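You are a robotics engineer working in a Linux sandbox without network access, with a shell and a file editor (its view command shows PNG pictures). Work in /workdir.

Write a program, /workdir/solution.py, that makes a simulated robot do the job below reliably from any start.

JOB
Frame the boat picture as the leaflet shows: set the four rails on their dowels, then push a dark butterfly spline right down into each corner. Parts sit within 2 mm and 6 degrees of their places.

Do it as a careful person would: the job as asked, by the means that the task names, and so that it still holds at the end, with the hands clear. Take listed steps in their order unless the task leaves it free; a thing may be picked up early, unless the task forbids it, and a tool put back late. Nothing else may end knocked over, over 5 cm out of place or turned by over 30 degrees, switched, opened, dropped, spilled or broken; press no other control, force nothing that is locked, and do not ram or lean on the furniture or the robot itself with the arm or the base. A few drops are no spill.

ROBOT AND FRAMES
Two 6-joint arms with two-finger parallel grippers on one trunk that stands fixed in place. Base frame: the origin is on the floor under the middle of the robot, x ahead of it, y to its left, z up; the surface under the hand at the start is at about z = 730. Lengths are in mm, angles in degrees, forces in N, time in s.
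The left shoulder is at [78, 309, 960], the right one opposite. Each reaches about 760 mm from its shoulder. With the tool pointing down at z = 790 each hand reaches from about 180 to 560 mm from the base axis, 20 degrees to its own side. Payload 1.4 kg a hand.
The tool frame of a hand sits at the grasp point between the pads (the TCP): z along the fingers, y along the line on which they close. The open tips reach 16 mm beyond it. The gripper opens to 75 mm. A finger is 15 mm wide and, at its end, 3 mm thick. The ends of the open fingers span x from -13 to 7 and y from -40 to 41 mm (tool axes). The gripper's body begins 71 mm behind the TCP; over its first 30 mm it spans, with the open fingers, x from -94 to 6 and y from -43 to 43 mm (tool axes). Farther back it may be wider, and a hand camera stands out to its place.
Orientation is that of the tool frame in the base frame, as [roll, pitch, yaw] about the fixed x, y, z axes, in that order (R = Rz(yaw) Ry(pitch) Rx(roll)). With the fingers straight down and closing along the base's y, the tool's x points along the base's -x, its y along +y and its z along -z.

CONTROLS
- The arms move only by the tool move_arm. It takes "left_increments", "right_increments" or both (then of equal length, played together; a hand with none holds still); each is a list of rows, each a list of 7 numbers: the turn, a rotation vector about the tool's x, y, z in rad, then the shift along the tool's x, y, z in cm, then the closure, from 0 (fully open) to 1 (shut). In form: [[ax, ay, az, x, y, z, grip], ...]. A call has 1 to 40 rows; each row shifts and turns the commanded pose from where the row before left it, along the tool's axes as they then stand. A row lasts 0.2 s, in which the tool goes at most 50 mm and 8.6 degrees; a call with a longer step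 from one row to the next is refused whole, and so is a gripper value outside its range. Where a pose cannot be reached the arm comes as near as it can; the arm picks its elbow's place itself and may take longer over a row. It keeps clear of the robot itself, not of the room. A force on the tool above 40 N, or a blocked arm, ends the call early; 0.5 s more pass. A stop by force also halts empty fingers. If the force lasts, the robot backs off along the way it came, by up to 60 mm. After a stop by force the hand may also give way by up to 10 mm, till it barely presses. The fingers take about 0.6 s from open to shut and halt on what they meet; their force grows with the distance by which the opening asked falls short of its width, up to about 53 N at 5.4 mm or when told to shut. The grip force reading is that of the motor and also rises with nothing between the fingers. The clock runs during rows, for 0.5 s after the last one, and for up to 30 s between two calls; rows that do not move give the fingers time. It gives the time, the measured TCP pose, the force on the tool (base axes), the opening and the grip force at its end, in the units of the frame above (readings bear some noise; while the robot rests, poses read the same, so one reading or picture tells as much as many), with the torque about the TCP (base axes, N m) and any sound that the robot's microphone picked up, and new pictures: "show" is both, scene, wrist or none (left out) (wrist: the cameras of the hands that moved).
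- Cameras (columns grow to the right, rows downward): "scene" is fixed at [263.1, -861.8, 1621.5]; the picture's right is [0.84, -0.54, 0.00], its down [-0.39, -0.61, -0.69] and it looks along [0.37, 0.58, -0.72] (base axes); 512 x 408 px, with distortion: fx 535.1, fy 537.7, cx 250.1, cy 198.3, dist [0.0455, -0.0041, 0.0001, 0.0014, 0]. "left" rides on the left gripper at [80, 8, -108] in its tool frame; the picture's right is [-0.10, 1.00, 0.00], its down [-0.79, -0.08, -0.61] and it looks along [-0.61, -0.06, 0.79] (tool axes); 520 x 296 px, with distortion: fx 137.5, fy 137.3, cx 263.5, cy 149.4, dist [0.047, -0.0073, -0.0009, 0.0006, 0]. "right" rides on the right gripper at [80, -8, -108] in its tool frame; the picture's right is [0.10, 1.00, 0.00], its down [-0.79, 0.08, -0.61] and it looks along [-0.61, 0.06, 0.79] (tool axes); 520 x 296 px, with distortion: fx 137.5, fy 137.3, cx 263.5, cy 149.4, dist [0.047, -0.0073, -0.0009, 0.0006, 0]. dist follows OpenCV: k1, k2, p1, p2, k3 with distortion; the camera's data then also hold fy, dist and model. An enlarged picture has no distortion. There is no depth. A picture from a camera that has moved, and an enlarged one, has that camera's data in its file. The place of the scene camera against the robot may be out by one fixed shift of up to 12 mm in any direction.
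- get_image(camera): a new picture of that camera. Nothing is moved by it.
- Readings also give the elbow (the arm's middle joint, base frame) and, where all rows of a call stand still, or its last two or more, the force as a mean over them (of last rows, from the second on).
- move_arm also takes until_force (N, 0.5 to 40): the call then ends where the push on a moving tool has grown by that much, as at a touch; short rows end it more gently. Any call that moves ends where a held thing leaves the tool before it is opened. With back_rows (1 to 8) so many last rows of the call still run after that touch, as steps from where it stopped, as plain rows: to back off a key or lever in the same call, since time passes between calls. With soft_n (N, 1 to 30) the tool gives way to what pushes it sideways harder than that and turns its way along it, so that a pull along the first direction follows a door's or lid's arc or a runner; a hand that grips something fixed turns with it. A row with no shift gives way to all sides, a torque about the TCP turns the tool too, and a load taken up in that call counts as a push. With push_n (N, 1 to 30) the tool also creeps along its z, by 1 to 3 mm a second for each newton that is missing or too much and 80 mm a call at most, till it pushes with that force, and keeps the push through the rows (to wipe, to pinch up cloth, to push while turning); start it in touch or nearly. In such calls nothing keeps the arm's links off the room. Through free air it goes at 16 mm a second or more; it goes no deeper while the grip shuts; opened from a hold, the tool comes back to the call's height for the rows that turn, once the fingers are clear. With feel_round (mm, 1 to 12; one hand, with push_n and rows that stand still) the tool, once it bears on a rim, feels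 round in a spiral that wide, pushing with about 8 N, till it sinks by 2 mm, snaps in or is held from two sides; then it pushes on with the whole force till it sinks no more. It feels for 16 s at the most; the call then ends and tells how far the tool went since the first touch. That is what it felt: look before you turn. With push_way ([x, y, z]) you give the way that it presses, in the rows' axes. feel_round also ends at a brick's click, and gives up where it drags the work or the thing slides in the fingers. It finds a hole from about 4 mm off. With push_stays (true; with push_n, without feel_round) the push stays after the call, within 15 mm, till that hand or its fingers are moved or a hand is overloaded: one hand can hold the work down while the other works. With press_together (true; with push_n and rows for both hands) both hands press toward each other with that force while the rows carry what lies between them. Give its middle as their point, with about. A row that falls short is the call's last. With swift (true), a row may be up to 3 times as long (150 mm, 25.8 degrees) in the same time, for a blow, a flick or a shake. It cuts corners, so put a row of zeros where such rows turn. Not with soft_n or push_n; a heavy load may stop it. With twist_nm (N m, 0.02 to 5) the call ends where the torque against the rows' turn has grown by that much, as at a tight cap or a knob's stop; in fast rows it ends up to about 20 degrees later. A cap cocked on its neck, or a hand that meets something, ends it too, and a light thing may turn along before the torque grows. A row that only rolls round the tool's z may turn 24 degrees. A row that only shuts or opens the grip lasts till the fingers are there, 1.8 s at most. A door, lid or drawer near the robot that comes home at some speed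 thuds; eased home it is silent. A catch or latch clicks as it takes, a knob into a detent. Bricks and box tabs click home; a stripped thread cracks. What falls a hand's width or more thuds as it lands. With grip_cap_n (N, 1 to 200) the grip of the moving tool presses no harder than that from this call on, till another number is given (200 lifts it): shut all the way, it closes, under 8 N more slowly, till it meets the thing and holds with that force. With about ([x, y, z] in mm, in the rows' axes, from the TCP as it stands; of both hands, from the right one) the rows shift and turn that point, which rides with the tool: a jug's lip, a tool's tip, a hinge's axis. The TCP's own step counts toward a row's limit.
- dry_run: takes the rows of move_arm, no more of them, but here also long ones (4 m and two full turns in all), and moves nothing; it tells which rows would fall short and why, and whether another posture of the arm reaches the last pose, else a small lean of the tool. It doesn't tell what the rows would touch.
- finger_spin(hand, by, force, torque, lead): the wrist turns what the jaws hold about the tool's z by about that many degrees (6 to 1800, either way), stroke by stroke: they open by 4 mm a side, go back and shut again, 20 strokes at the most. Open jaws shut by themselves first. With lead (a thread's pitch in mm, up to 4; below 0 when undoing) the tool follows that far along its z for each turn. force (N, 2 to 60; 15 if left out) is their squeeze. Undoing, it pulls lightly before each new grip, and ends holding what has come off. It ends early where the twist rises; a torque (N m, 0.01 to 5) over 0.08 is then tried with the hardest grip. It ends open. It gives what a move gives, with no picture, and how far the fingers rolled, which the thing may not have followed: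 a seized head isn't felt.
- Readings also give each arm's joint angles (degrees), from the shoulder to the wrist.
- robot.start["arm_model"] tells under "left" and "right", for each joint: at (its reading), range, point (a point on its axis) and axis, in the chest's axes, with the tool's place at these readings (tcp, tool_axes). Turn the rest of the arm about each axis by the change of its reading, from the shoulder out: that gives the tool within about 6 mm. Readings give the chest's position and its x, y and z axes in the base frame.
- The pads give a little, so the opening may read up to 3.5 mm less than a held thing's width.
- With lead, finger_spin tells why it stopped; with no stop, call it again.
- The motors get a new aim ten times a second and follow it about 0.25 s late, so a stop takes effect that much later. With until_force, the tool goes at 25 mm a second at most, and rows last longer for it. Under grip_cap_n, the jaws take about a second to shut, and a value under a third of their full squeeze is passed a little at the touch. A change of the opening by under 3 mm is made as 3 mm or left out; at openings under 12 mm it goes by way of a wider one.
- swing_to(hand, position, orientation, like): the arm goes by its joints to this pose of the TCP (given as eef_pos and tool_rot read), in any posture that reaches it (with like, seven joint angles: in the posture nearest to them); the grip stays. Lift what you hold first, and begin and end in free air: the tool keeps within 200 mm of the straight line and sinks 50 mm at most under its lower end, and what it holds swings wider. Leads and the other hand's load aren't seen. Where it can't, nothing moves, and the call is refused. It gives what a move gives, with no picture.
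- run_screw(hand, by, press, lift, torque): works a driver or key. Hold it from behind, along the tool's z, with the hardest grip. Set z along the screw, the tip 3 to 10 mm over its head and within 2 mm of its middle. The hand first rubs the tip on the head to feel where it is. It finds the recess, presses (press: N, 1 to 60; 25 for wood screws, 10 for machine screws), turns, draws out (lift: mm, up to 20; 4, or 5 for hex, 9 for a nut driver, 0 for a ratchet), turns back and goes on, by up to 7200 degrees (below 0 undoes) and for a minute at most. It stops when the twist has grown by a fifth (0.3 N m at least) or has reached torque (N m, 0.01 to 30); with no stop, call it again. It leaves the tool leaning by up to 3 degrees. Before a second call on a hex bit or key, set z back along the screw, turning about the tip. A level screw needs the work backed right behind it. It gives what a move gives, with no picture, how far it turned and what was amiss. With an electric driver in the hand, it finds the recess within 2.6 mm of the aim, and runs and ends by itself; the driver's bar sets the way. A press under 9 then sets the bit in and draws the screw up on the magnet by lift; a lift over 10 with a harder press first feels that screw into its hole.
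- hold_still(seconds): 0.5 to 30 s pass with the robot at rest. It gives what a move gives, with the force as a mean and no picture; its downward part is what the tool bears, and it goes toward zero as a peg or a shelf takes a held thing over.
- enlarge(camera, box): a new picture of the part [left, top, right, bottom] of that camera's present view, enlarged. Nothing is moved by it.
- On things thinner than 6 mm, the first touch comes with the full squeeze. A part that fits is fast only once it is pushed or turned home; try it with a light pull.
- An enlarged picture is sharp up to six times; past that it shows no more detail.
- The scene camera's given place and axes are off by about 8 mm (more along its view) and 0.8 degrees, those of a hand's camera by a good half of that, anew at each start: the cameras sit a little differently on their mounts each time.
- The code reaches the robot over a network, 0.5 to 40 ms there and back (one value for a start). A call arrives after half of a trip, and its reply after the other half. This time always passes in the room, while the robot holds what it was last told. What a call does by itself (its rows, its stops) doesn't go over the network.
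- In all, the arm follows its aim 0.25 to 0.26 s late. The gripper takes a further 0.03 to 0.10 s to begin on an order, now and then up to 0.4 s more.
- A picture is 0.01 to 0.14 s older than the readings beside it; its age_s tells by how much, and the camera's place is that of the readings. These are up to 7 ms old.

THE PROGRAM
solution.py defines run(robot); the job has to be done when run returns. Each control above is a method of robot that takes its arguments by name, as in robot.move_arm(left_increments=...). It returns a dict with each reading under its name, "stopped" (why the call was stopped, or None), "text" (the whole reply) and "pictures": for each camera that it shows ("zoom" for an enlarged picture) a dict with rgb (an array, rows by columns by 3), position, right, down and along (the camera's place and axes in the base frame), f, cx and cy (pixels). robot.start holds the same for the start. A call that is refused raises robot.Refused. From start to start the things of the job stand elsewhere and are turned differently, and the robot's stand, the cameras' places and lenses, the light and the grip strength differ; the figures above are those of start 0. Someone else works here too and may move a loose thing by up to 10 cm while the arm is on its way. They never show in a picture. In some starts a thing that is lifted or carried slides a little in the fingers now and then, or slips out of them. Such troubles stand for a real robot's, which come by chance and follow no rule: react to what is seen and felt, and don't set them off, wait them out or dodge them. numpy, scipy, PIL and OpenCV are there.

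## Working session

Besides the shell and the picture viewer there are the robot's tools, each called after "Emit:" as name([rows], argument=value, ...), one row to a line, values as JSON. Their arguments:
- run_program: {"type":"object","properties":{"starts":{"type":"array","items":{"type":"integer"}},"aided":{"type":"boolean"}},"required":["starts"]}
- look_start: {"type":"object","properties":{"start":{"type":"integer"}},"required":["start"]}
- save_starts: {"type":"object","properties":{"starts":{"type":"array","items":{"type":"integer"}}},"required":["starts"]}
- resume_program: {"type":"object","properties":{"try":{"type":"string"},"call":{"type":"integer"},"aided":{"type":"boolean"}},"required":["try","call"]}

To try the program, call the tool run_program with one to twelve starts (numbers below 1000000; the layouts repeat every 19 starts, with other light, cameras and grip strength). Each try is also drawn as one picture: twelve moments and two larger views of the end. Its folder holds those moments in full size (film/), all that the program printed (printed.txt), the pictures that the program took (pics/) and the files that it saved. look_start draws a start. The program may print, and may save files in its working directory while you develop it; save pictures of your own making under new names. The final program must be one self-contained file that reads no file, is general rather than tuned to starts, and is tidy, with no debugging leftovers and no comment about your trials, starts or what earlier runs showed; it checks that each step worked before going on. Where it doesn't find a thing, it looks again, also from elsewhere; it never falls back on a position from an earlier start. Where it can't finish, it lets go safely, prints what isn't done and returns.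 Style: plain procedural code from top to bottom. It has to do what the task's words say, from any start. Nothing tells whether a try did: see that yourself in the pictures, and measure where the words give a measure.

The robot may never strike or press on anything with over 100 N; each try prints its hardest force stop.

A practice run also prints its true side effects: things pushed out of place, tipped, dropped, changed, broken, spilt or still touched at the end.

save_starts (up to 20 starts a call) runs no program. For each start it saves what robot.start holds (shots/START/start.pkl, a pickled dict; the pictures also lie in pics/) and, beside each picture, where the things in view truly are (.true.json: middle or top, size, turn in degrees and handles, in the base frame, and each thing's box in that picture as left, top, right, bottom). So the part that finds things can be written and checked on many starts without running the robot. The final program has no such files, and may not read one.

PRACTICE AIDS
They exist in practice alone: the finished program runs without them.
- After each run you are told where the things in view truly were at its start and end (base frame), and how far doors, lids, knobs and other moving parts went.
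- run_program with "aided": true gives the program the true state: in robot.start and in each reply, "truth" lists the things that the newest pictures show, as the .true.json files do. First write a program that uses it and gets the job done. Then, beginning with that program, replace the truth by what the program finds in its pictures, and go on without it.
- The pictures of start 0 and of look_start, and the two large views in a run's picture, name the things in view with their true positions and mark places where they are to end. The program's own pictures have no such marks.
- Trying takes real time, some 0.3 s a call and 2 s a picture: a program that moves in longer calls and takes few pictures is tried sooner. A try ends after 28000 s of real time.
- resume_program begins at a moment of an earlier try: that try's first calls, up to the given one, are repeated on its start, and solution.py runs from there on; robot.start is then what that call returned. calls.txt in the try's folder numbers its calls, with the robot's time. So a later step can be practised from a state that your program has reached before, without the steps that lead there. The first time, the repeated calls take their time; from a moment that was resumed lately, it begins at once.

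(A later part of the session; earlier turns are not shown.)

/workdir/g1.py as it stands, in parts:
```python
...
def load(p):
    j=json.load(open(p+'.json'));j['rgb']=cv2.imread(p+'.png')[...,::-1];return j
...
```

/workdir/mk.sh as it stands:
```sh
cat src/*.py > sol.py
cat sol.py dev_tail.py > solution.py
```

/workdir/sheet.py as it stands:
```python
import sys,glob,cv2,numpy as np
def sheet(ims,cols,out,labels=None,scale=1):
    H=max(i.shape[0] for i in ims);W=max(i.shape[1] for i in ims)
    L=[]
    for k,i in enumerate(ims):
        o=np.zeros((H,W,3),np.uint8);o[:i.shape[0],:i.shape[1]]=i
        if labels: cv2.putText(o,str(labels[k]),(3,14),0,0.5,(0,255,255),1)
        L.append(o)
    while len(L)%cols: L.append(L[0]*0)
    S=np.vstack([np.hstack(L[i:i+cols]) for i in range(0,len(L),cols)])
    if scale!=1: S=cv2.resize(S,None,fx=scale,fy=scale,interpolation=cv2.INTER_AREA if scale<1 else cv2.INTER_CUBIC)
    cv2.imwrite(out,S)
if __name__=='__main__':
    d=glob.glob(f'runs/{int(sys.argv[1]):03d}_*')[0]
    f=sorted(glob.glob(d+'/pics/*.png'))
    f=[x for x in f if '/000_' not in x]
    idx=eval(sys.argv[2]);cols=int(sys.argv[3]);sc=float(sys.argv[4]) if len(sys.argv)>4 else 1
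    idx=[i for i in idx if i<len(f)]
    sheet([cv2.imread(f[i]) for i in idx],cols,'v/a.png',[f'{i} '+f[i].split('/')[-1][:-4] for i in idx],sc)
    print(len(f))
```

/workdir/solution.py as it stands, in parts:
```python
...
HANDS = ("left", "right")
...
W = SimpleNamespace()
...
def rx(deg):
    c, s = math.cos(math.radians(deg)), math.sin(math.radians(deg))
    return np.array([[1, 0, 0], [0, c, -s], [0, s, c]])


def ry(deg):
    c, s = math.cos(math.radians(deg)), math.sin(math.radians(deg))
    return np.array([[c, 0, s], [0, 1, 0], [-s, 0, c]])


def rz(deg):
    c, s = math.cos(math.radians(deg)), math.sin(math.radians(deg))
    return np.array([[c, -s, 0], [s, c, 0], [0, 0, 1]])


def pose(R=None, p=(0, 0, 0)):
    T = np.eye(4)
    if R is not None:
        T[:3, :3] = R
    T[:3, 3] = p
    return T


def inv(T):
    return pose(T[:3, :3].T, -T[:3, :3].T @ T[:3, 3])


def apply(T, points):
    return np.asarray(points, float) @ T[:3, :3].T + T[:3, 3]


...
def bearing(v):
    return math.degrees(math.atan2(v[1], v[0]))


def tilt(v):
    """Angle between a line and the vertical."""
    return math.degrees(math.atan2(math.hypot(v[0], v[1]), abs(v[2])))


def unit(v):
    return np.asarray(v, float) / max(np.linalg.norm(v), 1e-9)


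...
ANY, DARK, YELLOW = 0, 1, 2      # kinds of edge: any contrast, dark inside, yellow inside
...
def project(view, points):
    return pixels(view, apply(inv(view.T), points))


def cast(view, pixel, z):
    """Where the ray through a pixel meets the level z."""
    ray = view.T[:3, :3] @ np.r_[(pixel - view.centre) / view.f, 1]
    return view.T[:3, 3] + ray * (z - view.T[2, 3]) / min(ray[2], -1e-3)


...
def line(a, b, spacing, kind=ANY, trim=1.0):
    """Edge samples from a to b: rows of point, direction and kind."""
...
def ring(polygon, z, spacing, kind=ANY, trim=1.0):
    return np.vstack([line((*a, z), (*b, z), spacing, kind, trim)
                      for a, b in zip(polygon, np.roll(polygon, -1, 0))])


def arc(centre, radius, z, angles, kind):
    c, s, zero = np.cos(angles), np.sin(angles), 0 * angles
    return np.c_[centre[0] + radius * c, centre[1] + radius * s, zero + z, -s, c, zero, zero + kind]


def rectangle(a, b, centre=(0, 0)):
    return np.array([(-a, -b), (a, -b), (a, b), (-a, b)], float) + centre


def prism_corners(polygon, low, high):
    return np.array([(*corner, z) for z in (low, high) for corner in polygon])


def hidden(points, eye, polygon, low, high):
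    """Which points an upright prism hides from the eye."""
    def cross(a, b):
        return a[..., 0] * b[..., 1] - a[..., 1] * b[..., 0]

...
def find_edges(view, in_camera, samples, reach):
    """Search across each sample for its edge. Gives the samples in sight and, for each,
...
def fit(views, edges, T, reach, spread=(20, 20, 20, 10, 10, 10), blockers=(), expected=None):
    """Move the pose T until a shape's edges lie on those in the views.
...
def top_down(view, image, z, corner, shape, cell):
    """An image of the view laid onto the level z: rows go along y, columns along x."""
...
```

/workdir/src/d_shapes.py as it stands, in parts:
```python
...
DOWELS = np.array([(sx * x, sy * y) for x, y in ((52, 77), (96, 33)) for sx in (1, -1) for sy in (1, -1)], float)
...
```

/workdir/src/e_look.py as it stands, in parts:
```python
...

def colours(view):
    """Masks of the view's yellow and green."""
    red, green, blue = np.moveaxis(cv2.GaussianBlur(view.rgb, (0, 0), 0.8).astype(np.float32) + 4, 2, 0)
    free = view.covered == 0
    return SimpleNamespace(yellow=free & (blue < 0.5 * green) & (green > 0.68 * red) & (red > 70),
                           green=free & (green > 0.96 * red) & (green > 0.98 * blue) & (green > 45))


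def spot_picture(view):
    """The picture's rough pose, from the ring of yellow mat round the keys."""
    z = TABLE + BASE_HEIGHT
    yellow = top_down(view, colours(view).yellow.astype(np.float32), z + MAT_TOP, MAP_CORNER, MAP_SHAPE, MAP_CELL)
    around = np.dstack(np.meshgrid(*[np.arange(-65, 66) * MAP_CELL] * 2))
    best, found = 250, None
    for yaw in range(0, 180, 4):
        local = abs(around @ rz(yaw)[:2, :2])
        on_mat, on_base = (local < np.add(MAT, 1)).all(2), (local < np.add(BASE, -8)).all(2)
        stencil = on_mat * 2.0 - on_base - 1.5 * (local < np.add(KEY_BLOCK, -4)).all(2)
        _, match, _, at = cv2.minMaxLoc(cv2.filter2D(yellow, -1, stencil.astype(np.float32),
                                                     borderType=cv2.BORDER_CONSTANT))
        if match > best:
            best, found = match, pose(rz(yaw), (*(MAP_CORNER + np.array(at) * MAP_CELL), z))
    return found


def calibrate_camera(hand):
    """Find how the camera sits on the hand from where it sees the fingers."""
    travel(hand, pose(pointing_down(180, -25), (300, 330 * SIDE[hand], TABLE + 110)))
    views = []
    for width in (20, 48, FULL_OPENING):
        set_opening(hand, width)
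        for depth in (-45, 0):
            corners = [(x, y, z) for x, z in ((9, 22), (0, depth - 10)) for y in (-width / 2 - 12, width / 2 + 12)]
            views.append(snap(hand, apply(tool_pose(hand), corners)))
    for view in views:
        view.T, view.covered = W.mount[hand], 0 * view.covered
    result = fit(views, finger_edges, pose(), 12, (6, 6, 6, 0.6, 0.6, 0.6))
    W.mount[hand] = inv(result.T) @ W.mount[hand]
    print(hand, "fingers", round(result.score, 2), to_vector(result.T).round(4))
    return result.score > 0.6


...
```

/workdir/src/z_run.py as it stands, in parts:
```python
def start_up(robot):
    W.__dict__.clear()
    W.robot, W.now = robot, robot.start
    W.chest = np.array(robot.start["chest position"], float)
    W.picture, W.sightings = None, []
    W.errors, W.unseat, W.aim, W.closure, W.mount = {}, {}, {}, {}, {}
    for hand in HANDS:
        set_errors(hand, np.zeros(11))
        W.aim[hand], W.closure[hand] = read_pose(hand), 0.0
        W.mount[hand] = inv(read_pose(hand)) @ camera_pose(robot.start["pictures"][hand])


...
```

View /workdir/v/a.png

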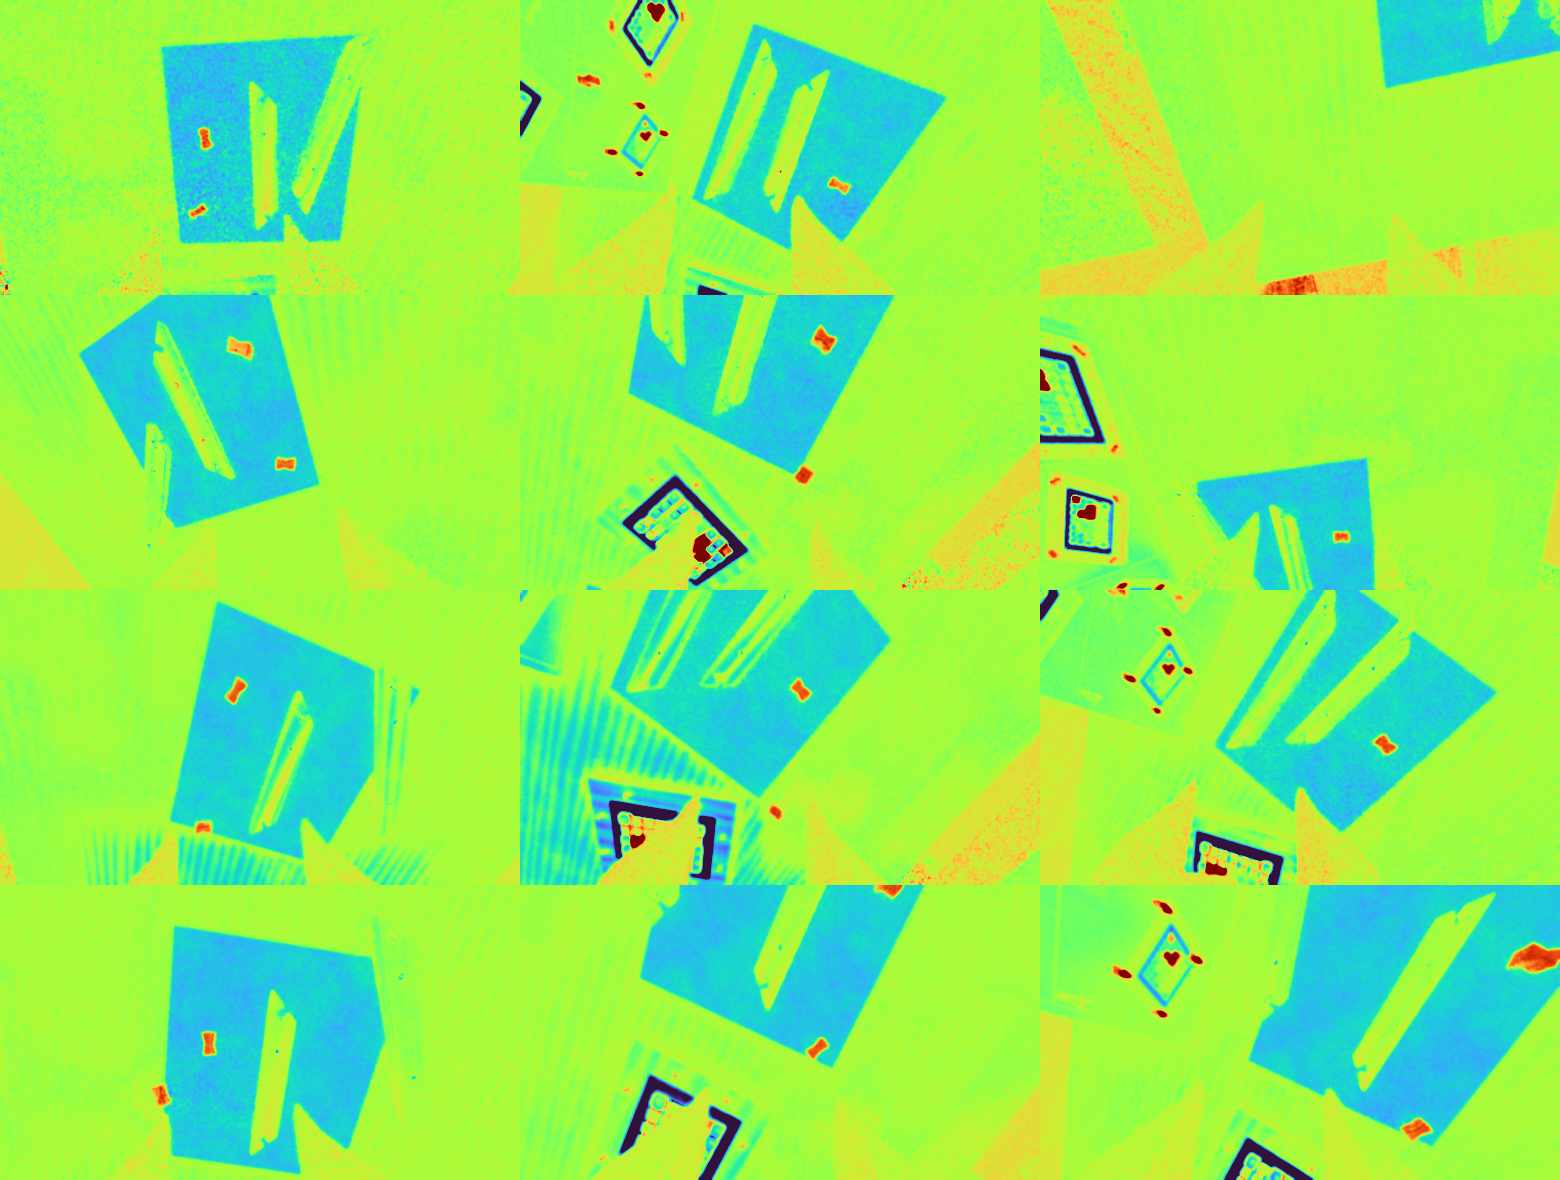

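```bash
cd /workdir && cat >> src/d_shapes.py <<'E'
def rail_outline(length):
    """A rail from above: mitred ends with a dovetail notch each, the long outer side at +y."""
    end = np.array([(-28.44, -14), (-20.08, -5.62), (-30.05, 0.12), (-20.18, 10), (-14.45, 0.02), (-0.5, 14)])
    end += (length / 2, 0)
    return np.vstack([end, end[::-1] * (-1, 1)])


def bow_tie(length, end, waist):
    return np.array([(length, -end), (length, end), (0, waist), (-length, end), (-length, -end), (0, -waist)], float)


HALF_SIZE = {"long": np.array([109.5, 14, 7]), "short": np.array([90.5, 14, 7]), "spline": np.array([11, 6.5, 12])}
HOLE_AT = {"long": 52, "short": 33}
SPLINE_BODY, SPLINE_FACE = bow_tie(11, 6.5, 3.5), bow_tie(9.8, 4.94, 2.27)
SPLINE_CORNERS = np.vstack([prism_corners(SPLINE_BODY, -10, 10), prism_corners(SPLINE_FACE, -12, 12)])
PRISMS = {"long": [(rail_outline(220), -7, 7)], "short": [(rail_outline(182), -7, 7)],
          "spline": [(SPLINE_BODY * 0.995, -10, 10), (SPLINE_FACE, -12, 12)]}

# Where the parts belong, in the picture's frame.
SLOTS = {"long": [pose(rz(a), rz(a) @ (0, 77, 7)) for a in (0, 180)],
         "short": [pose(rz(a), rz(a) @ (0, 96, 7)) for a in (90, 270)],
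         "spline": [pose(rz(-45 * sx * sy), (93 * sx, 74 * sy, 12)) for sx in (1, -1) for sy in (1, -1)]}


def all_edges(kind):
    if kind == "spline":
        rings = [ring(polygon, sign * z, 0.9, trim=0.7)
                 for polygon, z in ((SPLINE_BODY, 10), (SPLINE_FACE, 12)) for sign in (1, -1)]
        return np.vstack(rings + [line((*corner, -10), (*corner, 10), 0.9, trim=0.5) for corner in SPLINE_BODY])
    outline = PRISMS[kind][0][0]
    holes = [arc((sign * HOLE_AT[kind], 0), 3.4, z, np.arange(20) * math.pi / 10 * np.sign(z), DARK)
             for sign in (1, -1) for z in (7,)]
    return np.vstack([ring(outline, 7, 2), ring(outline, -7, 3), *holes]
                     + [line((*corner, -7), (*corner, 7), 3) for corner in outline])


def edges_of(kind):
    samples = all_edges(kind)

    def edges(view, eye, coarse):
        shown = samples
        for prism in PRISMS[kind]:
            shown = shown[~hidden(shown[:, :3], eye, *prism)]
        return shown
    return edges


EDGES = {kind: edges_of(kind) for kind in PRISMS}


def box_corners(kind, T, margin=0):
    x, y, z = HALF_SIZE[kind] + margin
    return apply(T, prism_corners(rectangle(x, y), -z, z))


E
cat > src/f_find.py <<'E'
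# ---------------------------------------------------------------- finding the parts

COMPASS = np.array([(math.cos(a), math.sin(a)) for a in np.arange(32) * math.pi / 16])
UPRIGHT = np.array([rz(yaw) for yaw in range(0, 180, 2)])
ANY_WAY_UP = np.array([rz(yaw) @ ry(pitch) @ rx(roll) for pitch in range(-90, 1, 6) for roll in range(-90, 90, 6)
                       for yaw in np.arange(0, 360, 6 / max(math.cos(math.radians(pitch)), 0.05))])


def holes_in(view, z, point, radius):
    """Dark round spots with wood all round them, as points on the level z."""
    corner, shape = np.array(point[:2]) - radius, (2 * radius, 2 * radius)
    grey = np.log(view.rgb.astype(np.float32).mean(2) + 10) * (view.covered == 0)
    grey = cv2.GaussianBlur(top_down(view, grey, z, corner, shape, 1), (0, 0), 1.2)
    wood = top_down(view, colours(view).wood.astype(np.float32), z, corner, shape, 1)
    ways = np.round(7.5 * COMPASS[::4]).astype(int)
    depth = np.min([np.roll(grey, way, (0, 1)) for way in ways], 0) - grey
    depth *= (np.mean([np.roll(wood, way, (0, 1)) for way in ways], 0) > 0.7) & (grey > 1)
    spots = []
    for row, column in np.argwhere((depth > 0.22) & (depth == cv2.dilate(depth, np.ones((11, 11))))):
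        patch = grey[max(row - 5, 0):row + 6, max(column - 5, 0):column + 6]
        if patch.shape == (11, 11):
            weight = np.maximum(grey[row, column] + 0.6 * depth[row, column] - patch, 0)
            centre = np.array([weight.sum(0), weight.sum(1)]) @ np.arange(-5, 6) / weight.sum()
            spots.append(np.r_[corner + (column, row) + centre, z])
    return spots


def rails_in(view, z, point, radius, kinds=("long", "short")):
    """Fits of the rails whose two holes show in a view, taking their tops to be near the level z."""
    found, eye = [], view.T[:3, 3]
    dowels = apply(W.picture, np.c_[DOWELS, np.full(8, 10)])
    for a, b in itertools.combinations(holes_in(view, z, point, radius), 2):
        if all(np.linalg.norm(dowels - hole, axis=1).min() < 9 for hole in (a, b)):
            continue
        for kind in kinds:
            ratio = 2 * HOLE_AT[kind] / np.linalg.norm(a - b)
            if not 0.88 < ratio < 1.12:
                continue
            middle = eye + ((a + b) / 2 - eye) * ratio
            best = max((fit([view], EDGES[kind], pose(rz(bearing(a - b) + turn), middle - (0, 0, 7)), 4.5)
                        for turn in (0, 180)), key=lambda result: result.score)
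            if 0.45 < best.score < 0.85:
                best = max([best] + [fit([view], EDGES[kind], best.T @ pose(rx(roll)), 4.5) for roll in (-14, 0, 14)],
                           key=lambda result: result.score)
            if best.score > 0.7 and best.hits > 150:
                best.kind = kind
                found.append(best)
    return found


def brown_blobs(view, z):
    """Patches with the colour and size of a spline: their places on the level z and their outlines."""
    scale = view.f / np.linalg.norm(cast(view, np.array(view.covered.shape[::-1]) / 2, z) - view.T[:3, 3])
    disc = cv2.getStructuringElement(cv2.MORPH_ELLIPSE, (2 * int(scale) + 1,) * 2)
    mask = cv2.morphologyEx(colours(view).brown.astype(np.uint8), cv2.MORPH_CLOSE, disc)
    blobs = []
    for outline in cv2.findContours(cv2.morphologyEx(mask, cv2.MORPH_OPEN, disc),
                                    cv2.RETR_EXTERNAL, cv2.CHAIN_APPROX_NONE)[0]:
        outline = outline[:, 0]
        point = cast(view, outline.mean(0), z)
        ray = apply(inv(view.T), point)
        area = (cv2.contourArea(outline) + len(outline) / 2) * (ray[2] / view.f) ** 2 * unit(ray)[2]
        if 140 < area < 1000 and tilt(point - view.T[:3, 3]) < 60:
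            blobs.append(SimpleNamespace(point=point, outline=outline))
    return blobs


def outline_poses(view, blob, near, turns, count):
    """The poses, among the given turns, at which a spline's outline best matches a blob's."""
    eye = view.T[:3, 3]
    ray = cast(view, blob.outline.mean(0), eye[2] - 100) - eye
    centre = eye + unit(ray) * np.linalg.norm(near - eye)
    across = unit(np.cross(ray, view.T[:3, 0]))
    ways = COMPASS @ np.array([across, np.cross(unit(ray), across)])
    rays = np.c_[(blob.outline - view.centre) / view.f, np.ones(len(blob.outline))] @ view.T[:3, :3].T
    distance = np.linalg.norm(centre - eye)
    extent = (rays / (rays @ unit(ray))[:, None] @ ways.T).max(0) * distance + 0.3 * distance / view.f
    corners = (SPLINE_CORNERS @ turns.transpose(0, 2, 1)).astype(np.float32)
    corners /= 1 + (corners @ unit(ray).astype(np.float32))[..., None] / distance
    model = (corners @ ways.T.astype(np.float32)).max(1)
    flat = np.eye(len(ways)) - ways @ ways.T * 2 / len(ways)
    zoom = ((model @ flat) @ extent + 1000) / (((model @ flat) ** 2).sum(1) + 1000)
    misfit = abs((extent - zoom[:, None] * model) @ flat).mean(1) + 4 * abs(zoom - 1)
    poses = []
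    for index in np.argsort(misfit)[:300]:
        if all(abs((T[:3, :3] * turns[index]).sum(0)).min() < 0.97 for T in poses):
            aside = (extent - zoom[index] * model[index]) @ ways * 2 / len(ways)
            poses.append(pose(turns[index], eye + (centre + aside - eye) / zoom[index]))
            if len(poses) == count:
                break
    return poses


def fit_spline(view, near, turns, count=3, spread=(5, 5, 5, 4, 4, 4)):
    """The best fit of a spline near a point, or None."""
    blobs = [(np.linalg.norm(blob.point - near), index, blob) for index, blob in enumerate(brown_blobs(view, near[2]))]
    if not blobs or min(blobs)[0] > 22:
        return None
    fits = [fit([view], EDGES["spline"], T, 0.9, spread) for T in outline_poses(view, min(blobs)[2], near, turns, count)]
    return max(fits, key=lambda result: result.score)


E
python3 - <<'E'
s=open('/workdir/src/e_look.py').read()
a=s.index('def colours(');b=s.index('def spot_picture(')
s=s[:a]+'''def tints(view):
    """How much redder than green, and greener than blue, each pixel is; shadows change neither."""
    rgb = cv2.GaussianBlur(view.rgb.astype(np.float32), (0, 0), 0.8) + 4
    return np.log(rgb[..., :2] / rgb[..., 1:]), rgb[..., 0]


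def colours(view):
    """Masks of the colours that matter, judged against the table's wood."""
    tint, red = tints(view)
    warm, rich = np.moveaxis(tint - W.wood[view.hand], 2, 0)
    rust, free = warm - 0.6 * rich, view.covered == 0
    return SimpleNamespace(yellow=free & (rich > 0.55) & (warm < 0.2) & (red > 70),
                           green=free & (warm < -0.13) & (rust < -0.06) & (rich > -0.32) & (red < 200),
                           brown=free & (rust > 0.075) & (warm > 0.02),
                           wood=free & (red > 70) & (rich > -0.11) & (rich < 0.5)
                           & (((warm > -0.08) & (rust < 0.075)) | (red > 240)))


'''+s[b:]
s=s.replace('''    for view in views:
        view.T, view.covered''','''    tint, red = (np.concatenate(layers) for layers in zip(*map(tints, views)))
    W.wood[hand] = np.median(tint[(red > 110) & (red < 245) & (tint.sum(2) > 0.2)], 0)
    for view in views:
        view.T, view.covered''')
open('/workdir/src/e_look.py','w').write(s)
s=open('/workdir/src/z_run.py').read()
s=s.replace("W.errors, W.unseat, W.aim, W.closure, W.mount = {}, {}, {}, {}, {}","W.errors, W.unseat, W.aim, W.closure, W.mount, W.wood = {}, {}, {}, {}, {}, {}")
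open('/workdir/src/z_run.py','w').write(s)
E
sh mk.sh
cat > dv.py <<'E'
import cv2,numpy as np,pickle
from solution import *
from sheet import sheet
def draw(view,items,sc=1.5,crop=None):
    im=cv2.resize(view.rgb[...,::-1],None,fx=sc,fy=sc,interpolation=cv2.INTER_CUBIC)
    for edges,T in items:
        S=edges(view,apply(inv(T),view.T[:3,3]),False)
        S,found,n,w=find_edges(view,inv(view.T)@T,S,2)
        u=project(view,apply(T,S[:,:3]));e=abs(((found-u)*n).sum(1))
        for p,k in zip(u,(e<1)&(w>0)): cv2.circle(im,tuple(int(x) for x in ((p+.5)*sc-.5)*8),8,(0,255,0) if k else (0,0,255),-1,cv2.LINE_AA,3)
    return im
def setwood(V):
    W.wood={}
    for h in HANDS:
        tint,red=(np.concatenate(l) for l in zip(*map(tints,[v for v in V if v.hand==h])))
        W.wood[h]=np.median(tint[(red>110)&(red<245)&(tint.sum(2)>.2)],0)
E
cat > t8.py <<'E'
from dv import *
import time
for d in ('008_start1','008_start2','008_start10','009_start26','009_start29','009_start30'):
    D=pickle.load(open(f'runs/{d}/views.pkl','rb'));V=D[0];W.picture=D[1];setwood(V);print(d)
    for i,v in enumerate(V):
        t=time.time();c=cast(v,np.array([260,147]),750);H=holes_in(v,750,c,260);R=rails_in(v,750,c,260);B=brown_blobs(v,746)
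        print('  ',i,len(H),round(time.time()-t,1),[(r.kind,round(r.score,2),*r.T[:3,3].round().astype(int).tolist(),round(bearing(r.T[:,0])),round(tilt(r.T[:3,2]))) for r in R],[b.point[:2].round().astype(int).tolist() for b in B])
E
python3 t8.py | sed 's/np.float64//g'
```

```text
008_start1
   0 4 0.0 [] [[510, 105], [398, 345], [430, -150]]
   1 6 0.0 [] [[506, 99], [401, 330]]
   2 4 0.0 [] [[506, 102], [543, 76]]
   3 9 0.2 [('long', (0.86), 526, 354, 745, 94, 2), ('short', (0.99), 524, 373, 746, 94, 2), ('long', (0.87), 523, 391, 746, 94, 2), ('long', (0.93), 651, 447, 743, 121, 7)] [[446, 401], [402, 339]]
   4 8 0.2 [('long', (0.8), 527, 351, 742, 94, 6), ('short', (0.98), 525, 370, 746, 94, 6), ('long', (0.73), 524, 388, 744, 94, 6), ('long', (0.92), 652, 444, 743, 121, 7)] [[399, 334], [448, 400]]
   5 2 0.0 [] [[449, 401], [304, 690]]
   6 2 0.0 [] [[428, -155], [506, 102]]
   7 6 0.0 [] [[425, -154]]
   8 10 0.2 [('long', (0.91), 506, -273, 746, 88, 9), ('short', (0.98), 507, -254, 747, 88, 3), ('long', (0.83), 508, -236, 747, 88, 4)] [[426, -151], [839, -164], [770, -205], [434, -319], [795, -250]]
   9 17 1.0 [('short', (0.76), 731, -467, 729, 92, 25)] [[434, -314], [862, -412], [791, -494], [820, -523]]
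   10 4 0.0 [] [[434, -315]]
   11 4 0.2 [('long', (0.71), 506, -276, 743, 88, 1), ('short', (0.96), 506, -258, 744, 88, 0), ('long', (0.86), 506, -239, 745, 89, 1)] [[90, -631], [434, -319]]
008_start2
   0 0 0.0 [] []
   1 4 0.1 [] [[723, 60]]
   2 8 0.1 [] [[484, 303], [763, 36]]
   3 8 0.3 [('long', (0.9), 572, 357, 743, 85, 4), ('short', (0.98), 574, 376, 745, 85, 4), ('long', (0.74), 576, 394, 743, 84, 4), ('long', (0.84), 699, 405, 743, -106, 17)] [[502, 417], [484, 297]]
   4 6 0.1 [('long', (0.86), 698, 403, 742, -106, 17)] [[483, 297], [503, 417]]
   5 2 0.0 [] [[176, -18], [503, 419]]
   6 0 0.0 [] [[465, -224], [464, -174]]
   7 6 0.3 [('long', (0.82), 549, -216, 738, 92, 10), ('short', (0.98), 548, -198, 743, 91, 10), ('long', (0.78), 548, -181, 741, 91, 10)] [[462, -224], [461, -173], [701, 50]]
   8 7 0.3 [('long', (0.7), 550, -216, 748, 92, 2), ('short', (0.97), 549, -196, 746, 92, 1)] [[462, -170], [463, -222], [918, -144], [838, -186]]
   9 17 0.8 [] [[858, -305], [848, -473], [880, -500]]
   10 2 0.0 [] []
   11 0 0.0 [] []
008_start10
   0 8 0.1 [] [[466, 19]]
   1 8 0.1 [] [[463, 16], [489, 43], [470, 287]]
   2 11 0.4 [] [[469, 286]]
   3 6 0.1 [('long', (0.96), 670, 403, 746, -129, 6)] [[458, 411], [469, 285]]
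   4 5 0.1 [('long', (0.97), 668, 403, 745, -129, 7)] [[469, 281], [458, 412]]
   5 0 0.0 [] [[471, 284], [460, 414]]
   6 11 0.7 [('short', (0.79), 444, 67, 731, 63, 0)] [[556, 49], [465, 17], [405, -146]]
   7 8 0.2 [('short', (0.92), 541, -254, 749, -89, 11), ('long', (0.73), 540, -233, 745, -88, 9)] [[408, -145], [508, 24]]
   8 9 0.4 [('long', (0.89), 544, -269, 747, -87, 0), ('short', (1.0), 543, -250, 747, -87, 0), ('long', (0.79), 542, -231, 747, -87, 1)] [[411, -143], [465, -283], [871, -204], [796, -238]]
   9 17 1.6 [('short', (0.75), 766, -505, 707, 85, 13)] [[817, -360], [808, -530], [838, -562]]
   10 4 0.0 [] [[466, -281]]
   11 1 0.0 [] [[392, -658], [404, -149]]
009_start26
   0 8 0.2 [] [[402, -78], [447, 69], [450, 106], [439, 322]]
   1 8 0.0 [] [[406, -82], [447, 69], [440, 318]]
   2 5 0.0 [] [[444, 325], [469, 107]]
   3 8 0.3 [('long', (0.78), 527, 383, 751, 103, 4), ('short', (0.98), 523, 401, 751, 103, 1), ('long', (0.92), 519, 420, 751, 103, 1), ('long', (0.96), 592, 453, 752, -97, 1)] [[440, 418], [441, 320]]
   4 11 0.5 [('long', (0.8), 525, 378, 748, 104, 5), ('short', (0.97), 521, 396, 748, 103, 4), ('long', (0.75), 517, 415, 748, 103, 4), ('long', (0.78), 589, 448, 748, -97, 1)] [[441, 316], [440, 413]]
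   5 9 0.2 [('long', (0.87), 580, 451, 753, -99, 4)] [[440, 416]]
   6 9 0.2 [('long', (0.77), 507, 45, 732, 16, 2)] [[169, -554], [471, -184], [395, -91], [444, 70]]
   7 9 0.4 [('long', (0.86), 556, -215, 745, 99, 0), ('long', (0.86), 622, -183, 746, -89, 0), ('short', (0.96), 552, -196, 746, 99, 1), ('long', (0.71), 550, -177, 744, 99, 1)] [[853, -69], [401, -91], [778, -119], [810, -158], [474, -180]]
   8 11 0.4 [('long', (0.81), 555, -217, 745, 99, 2), ('long', (0.84), 622, -186, 746, -89, 1), ('short', (0.97), 552, -199, 747, 99, 1), ('long', (0.79), 549, -180, 747, 99, 1)] [[472, -182], [823, -69], [765, -122], [890, -159], [797, -280]]
   9 10 0.4 [] [[804, -402], [832, -422], [414, -549]]
   10 4 0.1 [] [[857, -426], [821, -411]]
   11 1 0.0 [] [[346, -591]]
009_start29
   0 8 0.3 [('long', (0.8), 497, -45, 727, 154, 10)] [[469, 287], [136, 521], [464, 19], [405, -135]]
   1 15 0.4 [] [[454, 417], [465, 17]]
   2 18 1.0 [] [[470, 286]]
   3 7 0.3 [('short', (1.0), 554, 319, 745, 94, 1), ('long', (0.71), 552, 337, 745, 94, 5), ('long', (0.92), 669, 403, 744, -129, 7)] [[458, 411], [470, 281]]
   4 7 0.3 [('long', (0.8), 553, 300, 746, 93, 2), ('short', (0.97), 553, 319, 745, 94, 0), ('long', (0.73), 551, 338, 745, 94, 0), ('long', (0.94), 668, 402, 744, -129, 7)] [[461, 412], [471, 282]]
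   5 2 0.0 [] [[460, 412]]
   6 7 0.2 [] [[468, 284], [464, 18], [405, -144]]
   7 9 0.1 [] [[463, 20], [497, 34], [410, -144], [466, -283]]
   8 10 0.4 [('long', (0.87), 545, -271, 746, -87, 5), ('short', (0.99), 543, -252, 745, -87, 1), ('long', (0.76), 542, -232, 746, -87, 1)] [[509, 29], [412, -145], [466, -284], [856, -206], [791, -239]]
   9 20 1.7 [('short', (0.83), 748, -497, 728, 94, 25), ('long', (0.98), 653, -293, 745, 110, 0)] [[467, -280], [1044, -298], [811, -362], [804, -527], [831, -556]]
   10 8 0.1 [('short', (0.95), 543, -250, 742, -86, 9)] [[465, -279], [813, -363]]
   11 4 0.2 [('short', (0.9), 541, -255, 744, -87, 0), ('long', (0.78), 547, -235, 735, -88, 3)] [[316, -618], [468, -283]]
009_start30
   0 3 0.0 [] [[446, 301], [137, 533], [603, 114], [571, 32], [415, -64]]
   1 15 0.4 [] [[468, 473], [607, 112], [448, 300]]
   2 7 0.1 [] [[446, 298], [606, 109]]
   3 7 0.3 [('long', (0.77), 536, 366, 749, 84, 1), ('short', (0.97), 538, 385, 748, 84, 1), ('long', (0.76), 540, 404, 749, 84, 1), ('long', (0.93), 672, 418, 743, 115, 5)] [[465, 467], [444, 294]]
   4 9 0.4 [('long', (0.79), 537, 366, 740, 84, 11), ('short', (0.99), 539, 384, 745, 83, 11), ('long', (0.76), 542, 400, 740, 83, 11), ('long', (0.93), 672, 416, 741, 115, 6)] [[445, 292], [467, 466]]
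   5 1 0.0 [] [[582, 70], [469, 468], [288, 738]]
   6 5 0.1 [] [[444, 295], [414, -71], [585, 75]]
   7 9 0.1 [] [[415, -69], [463, -226]]
   8 10 0.4 [('long', (0.84), 527, -279, 745, -109, 7), ('short', (0.98), 533, -261, 744, -109, 2), ('long', (0.74), 539, -242, 744, -109, 2), ('long', (0.81), 617, -240, 742, -103, 1)] [[464, -228], [848, -163], [783, -200]]
   9 12 0.5 [] [[1011, -244], [774, -480], [796, -506], [1038, -531], [1008, -569], [411, -548]]
   10 5 0.1 [] [[396, -563], [428, -555], [486, -550], [776, -490]]
   11 6 0.2 [('short', (0.9), 529, -258, 746, -109, 1)] [[348, -562], [317, -578], [138, -630], [196, -566], [466, -220]]
```

```bash
cd /workdir; ls; wc -l src/*.py; cat mk.sh; cat dev_tail.py; cat src/a_head.py src/b_arm.py
```

```text
ba.py
dev_tail.py
dump.py
dv.py
e2.py
e3.py
e4.py
g1.py
g10.py
g11.py
g2.py
g3.py
g4.py
g5.py
g6.py
g7.py
g8.py
g9.py
kin.py
mk.sh
pics
replay.py
runs
sheet.py
shots
sol.py
solution.py
src
start0
t1.py
t2.py
t3.py
t4.py
t5.py
t6.py
t7.py
t8.py
trk.py
v
xlib.py
   97 src/a_head.py
  166 src/b_arm.py
  202 src/c_cam.py
   99 src/d_shapes.py
  174 src/e_look.py
  102 src/f_find.py
   50 src/z_run.py
  890 total
cat src/*.py > sol.py
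cat sol.py dev_tail.py > solution.py


# ---- development wrapper
import pickle, traceback, time as _time
np.set_printoptions(precision=2, suppress=True, linewidth=160)
VIEWS = []
_run = run
class _Spy:
    def __init__(s, r):
        s.r = r; s.start = r.start; s.Refused = r.Refused; s.log = [('start', {}, r.start)]
    def __getattr__(s, n):
        def f(**k):
            a = getattr(s.r, n)(**k); s.log.append((n, k, a)); return a
        return f
def run(robot):
    spy = _Spy(robot); t = _time.process_time()
    try:
        _run(spy)
    except Exception:
        traceback.print_exc()
        print(traceback.format_exc()[-600:])
    finally:
        pickle.dump(spy.log, open('log.pkl', 'wb'))
        print('calls', len(spy.log), 'cpu', round(_time.process_time() - t), 't', W.now['t'])
"""Frame the boat picture: four rails onto their dowels, then a spline into each corner.

Lengths are in mm and angles in degrees. Poses are 4 x 4 matrices in the base frame.
Everything is found with the hand cameras, by fitting the edges of the parts' shapes.
"""
import itertools
import math
from types import SimpleNamespace

import cv2
import numpy as np
from scipy.ndimage import gaussian_filter1d

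HANDS = ("left", "right")
SIDE = {"left": 1, "right": -1}

# The robot and all that is learnt about the scene during one run.
W = SimpleNamespace()


# ---------------------------------------------------------------- poses

def rx(deg):
    c, s = math.cos(math.radians(deg)), math.sin(math.radians(deg))
    return np.array([[1, 0, 0], [0, c, -s], [0, s, c]])


def ry(deg):
    c, s = math.cos(math.radians(deg)), math.sin(math.radians(deg))
    return np.array([[c, 0, s], [0, 1, 0], [-s, 0, c]])


def rz(deg):
    c, s = math.cos(math.radians(deg)), math.sin(math.radians(deg))
    return np.array([[c, -s, 0], [s, c, 0], [0, 0, 1]])


def pose(R=None, p=(0, 0, 0)):
    T = np.eye(4)
    if R is not None:
        T[:3, :3] = R
    T[:3, 3] = p
    return T


def inv(T):
    return pose(T[:3, :3].T, -T[:3, :3].T @ T[:3, 3])


def apply(T, points):
    return np.asarray(points, float) @ T[:3, :3].T + T[:3, 3]


def shifted(T, by):
    return pose(T[:3, :3], T[:3, 3] + by)


def raised(T, by):
    return shifted(T, (0, 0, by))


def from_vector(v):
    """Pose from a shift and a rotation vector (rad)."""
    return pose(cv2.Rodrigues(np.array(v[3:], float))[0], v[:3])


def to_vector(T):
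    R = T[:3, :3]
    axis = np.array([R[2, 1] - R[1, 2], R[0, 2] - R[2, 0], R[1, 0] - R[0, 1]]) / 2
    sine = np.linalg.norm(axis)
    return np.r_[T[:3, 3], axis * math.atan2(sine, (np.trace(R) - 1) / 2) / max(sine, 1e-12)]


def apart(A, B):
    """Distance and angle between two poses."""
    cosine = (np.trace(A[:3, :3].T @ B[:3, :3]) - 1) / 2
    return np.linalg.norm(A[:3, 3] - B[:3, 3]), math.degrees(math.acos(np.clip(cosine, -1, 1)))


def bearing(v):
    return math.degrees(math.atan2(v[1], v[0]))


def tilt(v):
    """Angle between a line and the vertical."""
    return math.degrees(math.atan2(math.hypot(v[0], v[1]), abs(v[2])))


def unit(v):
    return np.asarray(v, float) / max(np.linalg.norm(v), 1e-9)


def pointing_down(yaw, pitch=0, roll=0):
    """Tool axes with x along yaw; a positive pitch brings the camera's side down."""
    return rz(yaw) @ rx(180) @ ry(-pitch) @ rx(roll)


# ---------------------------------------------------------------- arms

UPPER_ARM, FOREARM, WRIST = 264.0, np.array([-60.0, 0, 245]), 74.0
FLANGE_TO_TCP = np.array([44, 0, 166.3])
FULL_OPENING = 75.0


def arm_base(hand):
    return W.chest + (60, 300 * SIDE[hand], 0)


def forward(hand, q):
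    """Tool pose for the six joint angles."""
    R = rz(q[0])
    p = arm_base(hand) + R[:, 0] * 20
    R = R @ ry(q[1])
    p = p + R[:, 2] * UPPER_ARM
    R = R @ ry(q[2])
    p = p + R @ FOREARM
    R = R @ ry(q[3])
    p = p + R[:, 2] * WRIST
    R = R @ rx(q[4]) @ rz(q[5])
    return pose(R, p + R @ FLANGE_TO_TCP)


def joints_for(hand, T):
    """Joint angles for a tool pose; beyond the arm's length the elbow's angle goes on falling."""
    w = T[:3, 3] - T[:3, :3] @ FLANGE_TO_TCP - arm_base(hand)
    swing = bearing(w)
    M = rz(-swing) @ T[:3, :3]
    dip = math.atan2(M[0, 2], M[2, 2]) % (2 * math.pi)
    u = math.hypot(w[0], w[1]) - 20 - WRIST * math.sin(dip)
    v = w[2] - WRIST * math.cos(dip)
    fore = math.hypot(FOREARM[0], FOREARM[2])
    cosine = (u * u + v * v - UPPER_ARM ** 2 - fore ** 2) / (2 * UPPER_ARM * fore)
    bend = math.acos(max(cosine, -1)) if cosine < 1 else 1 - cosine
    shoulder = math.atan2(u, v) - math.atan2(fore * math.sin(bend), UPPER_ARM + fore * math.cos(bend))
    elbow = bend + math.atan2(-FOREARM[0], FOREARM[2])
    side = math.asin(max(-1, min(1, -M[1, 2])))
    return np.r_[swing, np.degrees([shoulder, elbow, dip - shoulder - elbow, side, math.atan2(M[1, 0], M[1, 1])])]


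def seat_error(hand, errors):
    """How the arm's base is shifted and tilted. Its errors are six joint offsets, a shift and a tilt."""
    base = pose(None, arm_base(hand))
    return base @ pose(rx(errors[9]) @ ry(errors[10]), errors[6:9]) @ inv(base)


def set_errors(hand, errors):
    W.errors[hand], W.unseat[hand] = errors, inv(seat_error(hand, errors))


def corrected(hand, read, q, errors):
    """The true pose of a tool that is read, or commanded, at a pose with the joint angles q."""
    return seat_error(hand, errors) @ forward(hand, q + errors[:6]) @ inv(forward(hand, q)) @ read


def motor_angles(hand, T):
    return joints_for(hand, W.unseat[hand] @ T) - W.errors[hand][:6]


def slack(hand, T):
    """How many degrees the joints have to spare at a pose; below zero it is out of reach."""
    q = motor_angles(hand, T)
    return min(q[2] - 29, 150 - q[2], 85 - abs(q[3]), 70 - abs(q[4]), 115 - abs(q[5]))


def call(name, **arguments):
    reply = getattr(W.robot, name)(**arguments)
    if "t" in reply:
        W.now = reply
    return reply


def read_pose(hand):
    roll, pitch, yaw = W.now[hand + "_tool_rot"]
    return pose(rz(yaw) @ ry(pitch) @ rx(roll), W.now[hand + "_eef_pos"])


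def read_joints(hand):
    a, s = W.now[hand + "_joint angles"], -SIDE[hand]
    return np.array([s * a[0], a[1], a[3], a[4], s * (a[5] - 90), s * a[6]])


def tool_pose(hand):
    return corrected(hand, read_pose(hand), read_joints(hand), W.errors[hand])


def aimed_pose(hand):
    return corrected(hand, W.aim[hand], joints_for(hand, W.aim[hand]), W.errors[hand])


def opening(hand):
    return W.now[hand + "_gripper_width"]


def play(hand, aims, rest=1, **options):
    """Command the aims row by row. False if the robot stopped early."""
    rows, at = [], W.aim[hand]
    for aim in aims:
        v = to_vector(inv(at) @ aim)
        rows.append([*map(float, v[3:]), *map(float, v[:3] / 10), W.closure[hand]])
        at = aim
    rows += [[0.0] * 6 + [W.closure[hand]]] * rest
    for first in range(0, len(rows), 40):
        reply = call("move_arm", **{hand + "_increments": rows[first:first + 40]}, **options)
        if reply["stopped"]:
            call("hold_still", seconds=0.5)
            W.aim[hand] = read_pose(hand)
            return False
    W.aim[hand] = at
    return True


def path_to(hand, start, goal, speed):
    """Aims from start to goal: the wrist swings round the arm's base and the tool's height changes evenly."""
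    q0, q1 = joints_for(hand, start), joints_for(hand, goal)
    base = arm_base(hand)
    r0, r1 = (np.linalg.norm((apply(T, -FLANGE_TO_TCP) - base)[:2]) for T in (start, goal))
    count = max(1, math.ceil(apart(start, goal)[0] / speed))
    while True:
        aims = []
        for s in np.arange(1, count) / count:
            q = q0 + s * (q1 - q0)
            R = forward(hand, q)[:3, :3]
            p = base + rz(q[0])[:, 0] * (r0 + s * (r1 - r0)) + R @ FLANGE_TO_TCP
            aims.append(pose(R, (p[0], p[1], start[2, 3] + s * (goal[2, 3] - start[2, 3]))))
        aims.append(goal)
        steps = [apart(a, b) for a, b in zip([start] + aims, aims)]
        excess = max(max(d / 45, angle / min(8, speed / 4 + 1)) for d, angle in steps)
        if excess <= 1 or count > 150:
            return aims
        count = math.ceil(count * excess)


def move(hand, *goals, speed=30, rest=1):
    """Take the tool through the goals, at so many mm a row."""
    aims = [W.aim[hand]]
    for goal in goals:
        q = motor_angles(hand, goal)
        q[2] = max(q[2], 20)
        aims += path_to(hand, aims[-1], forward(hand, q), speed)
    return play(hand, aims[1:], rest)


def nudge(hand, goal, gain=1.0):
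    """Shift the aim by what the tool still lacks to a goal nearby."""
    lack = to_vector(inv(tool_pose(hand)) @ goal)
    aim = W.aim[hand] @ from_vector(gain * lack)
    return play(hand, path_to(hand, W.aim[hand], aim, 6))


def settle(hand, goal, within=1.0):
    """Make up for friction and sag until the tool is at a goal in free air."""
    for _ in range(4):
        distance, angle = apart(tool_pose(hand), goal)
        if distance < within and angle < within:
            break
        nudge(hand, goal, 0.8)


def set_opening(hand, width):
    W.closure[hand] = float(np.clip(1 - width / FULL_OPENING, 0, 1))
    play(hand, [], rest=3)
```

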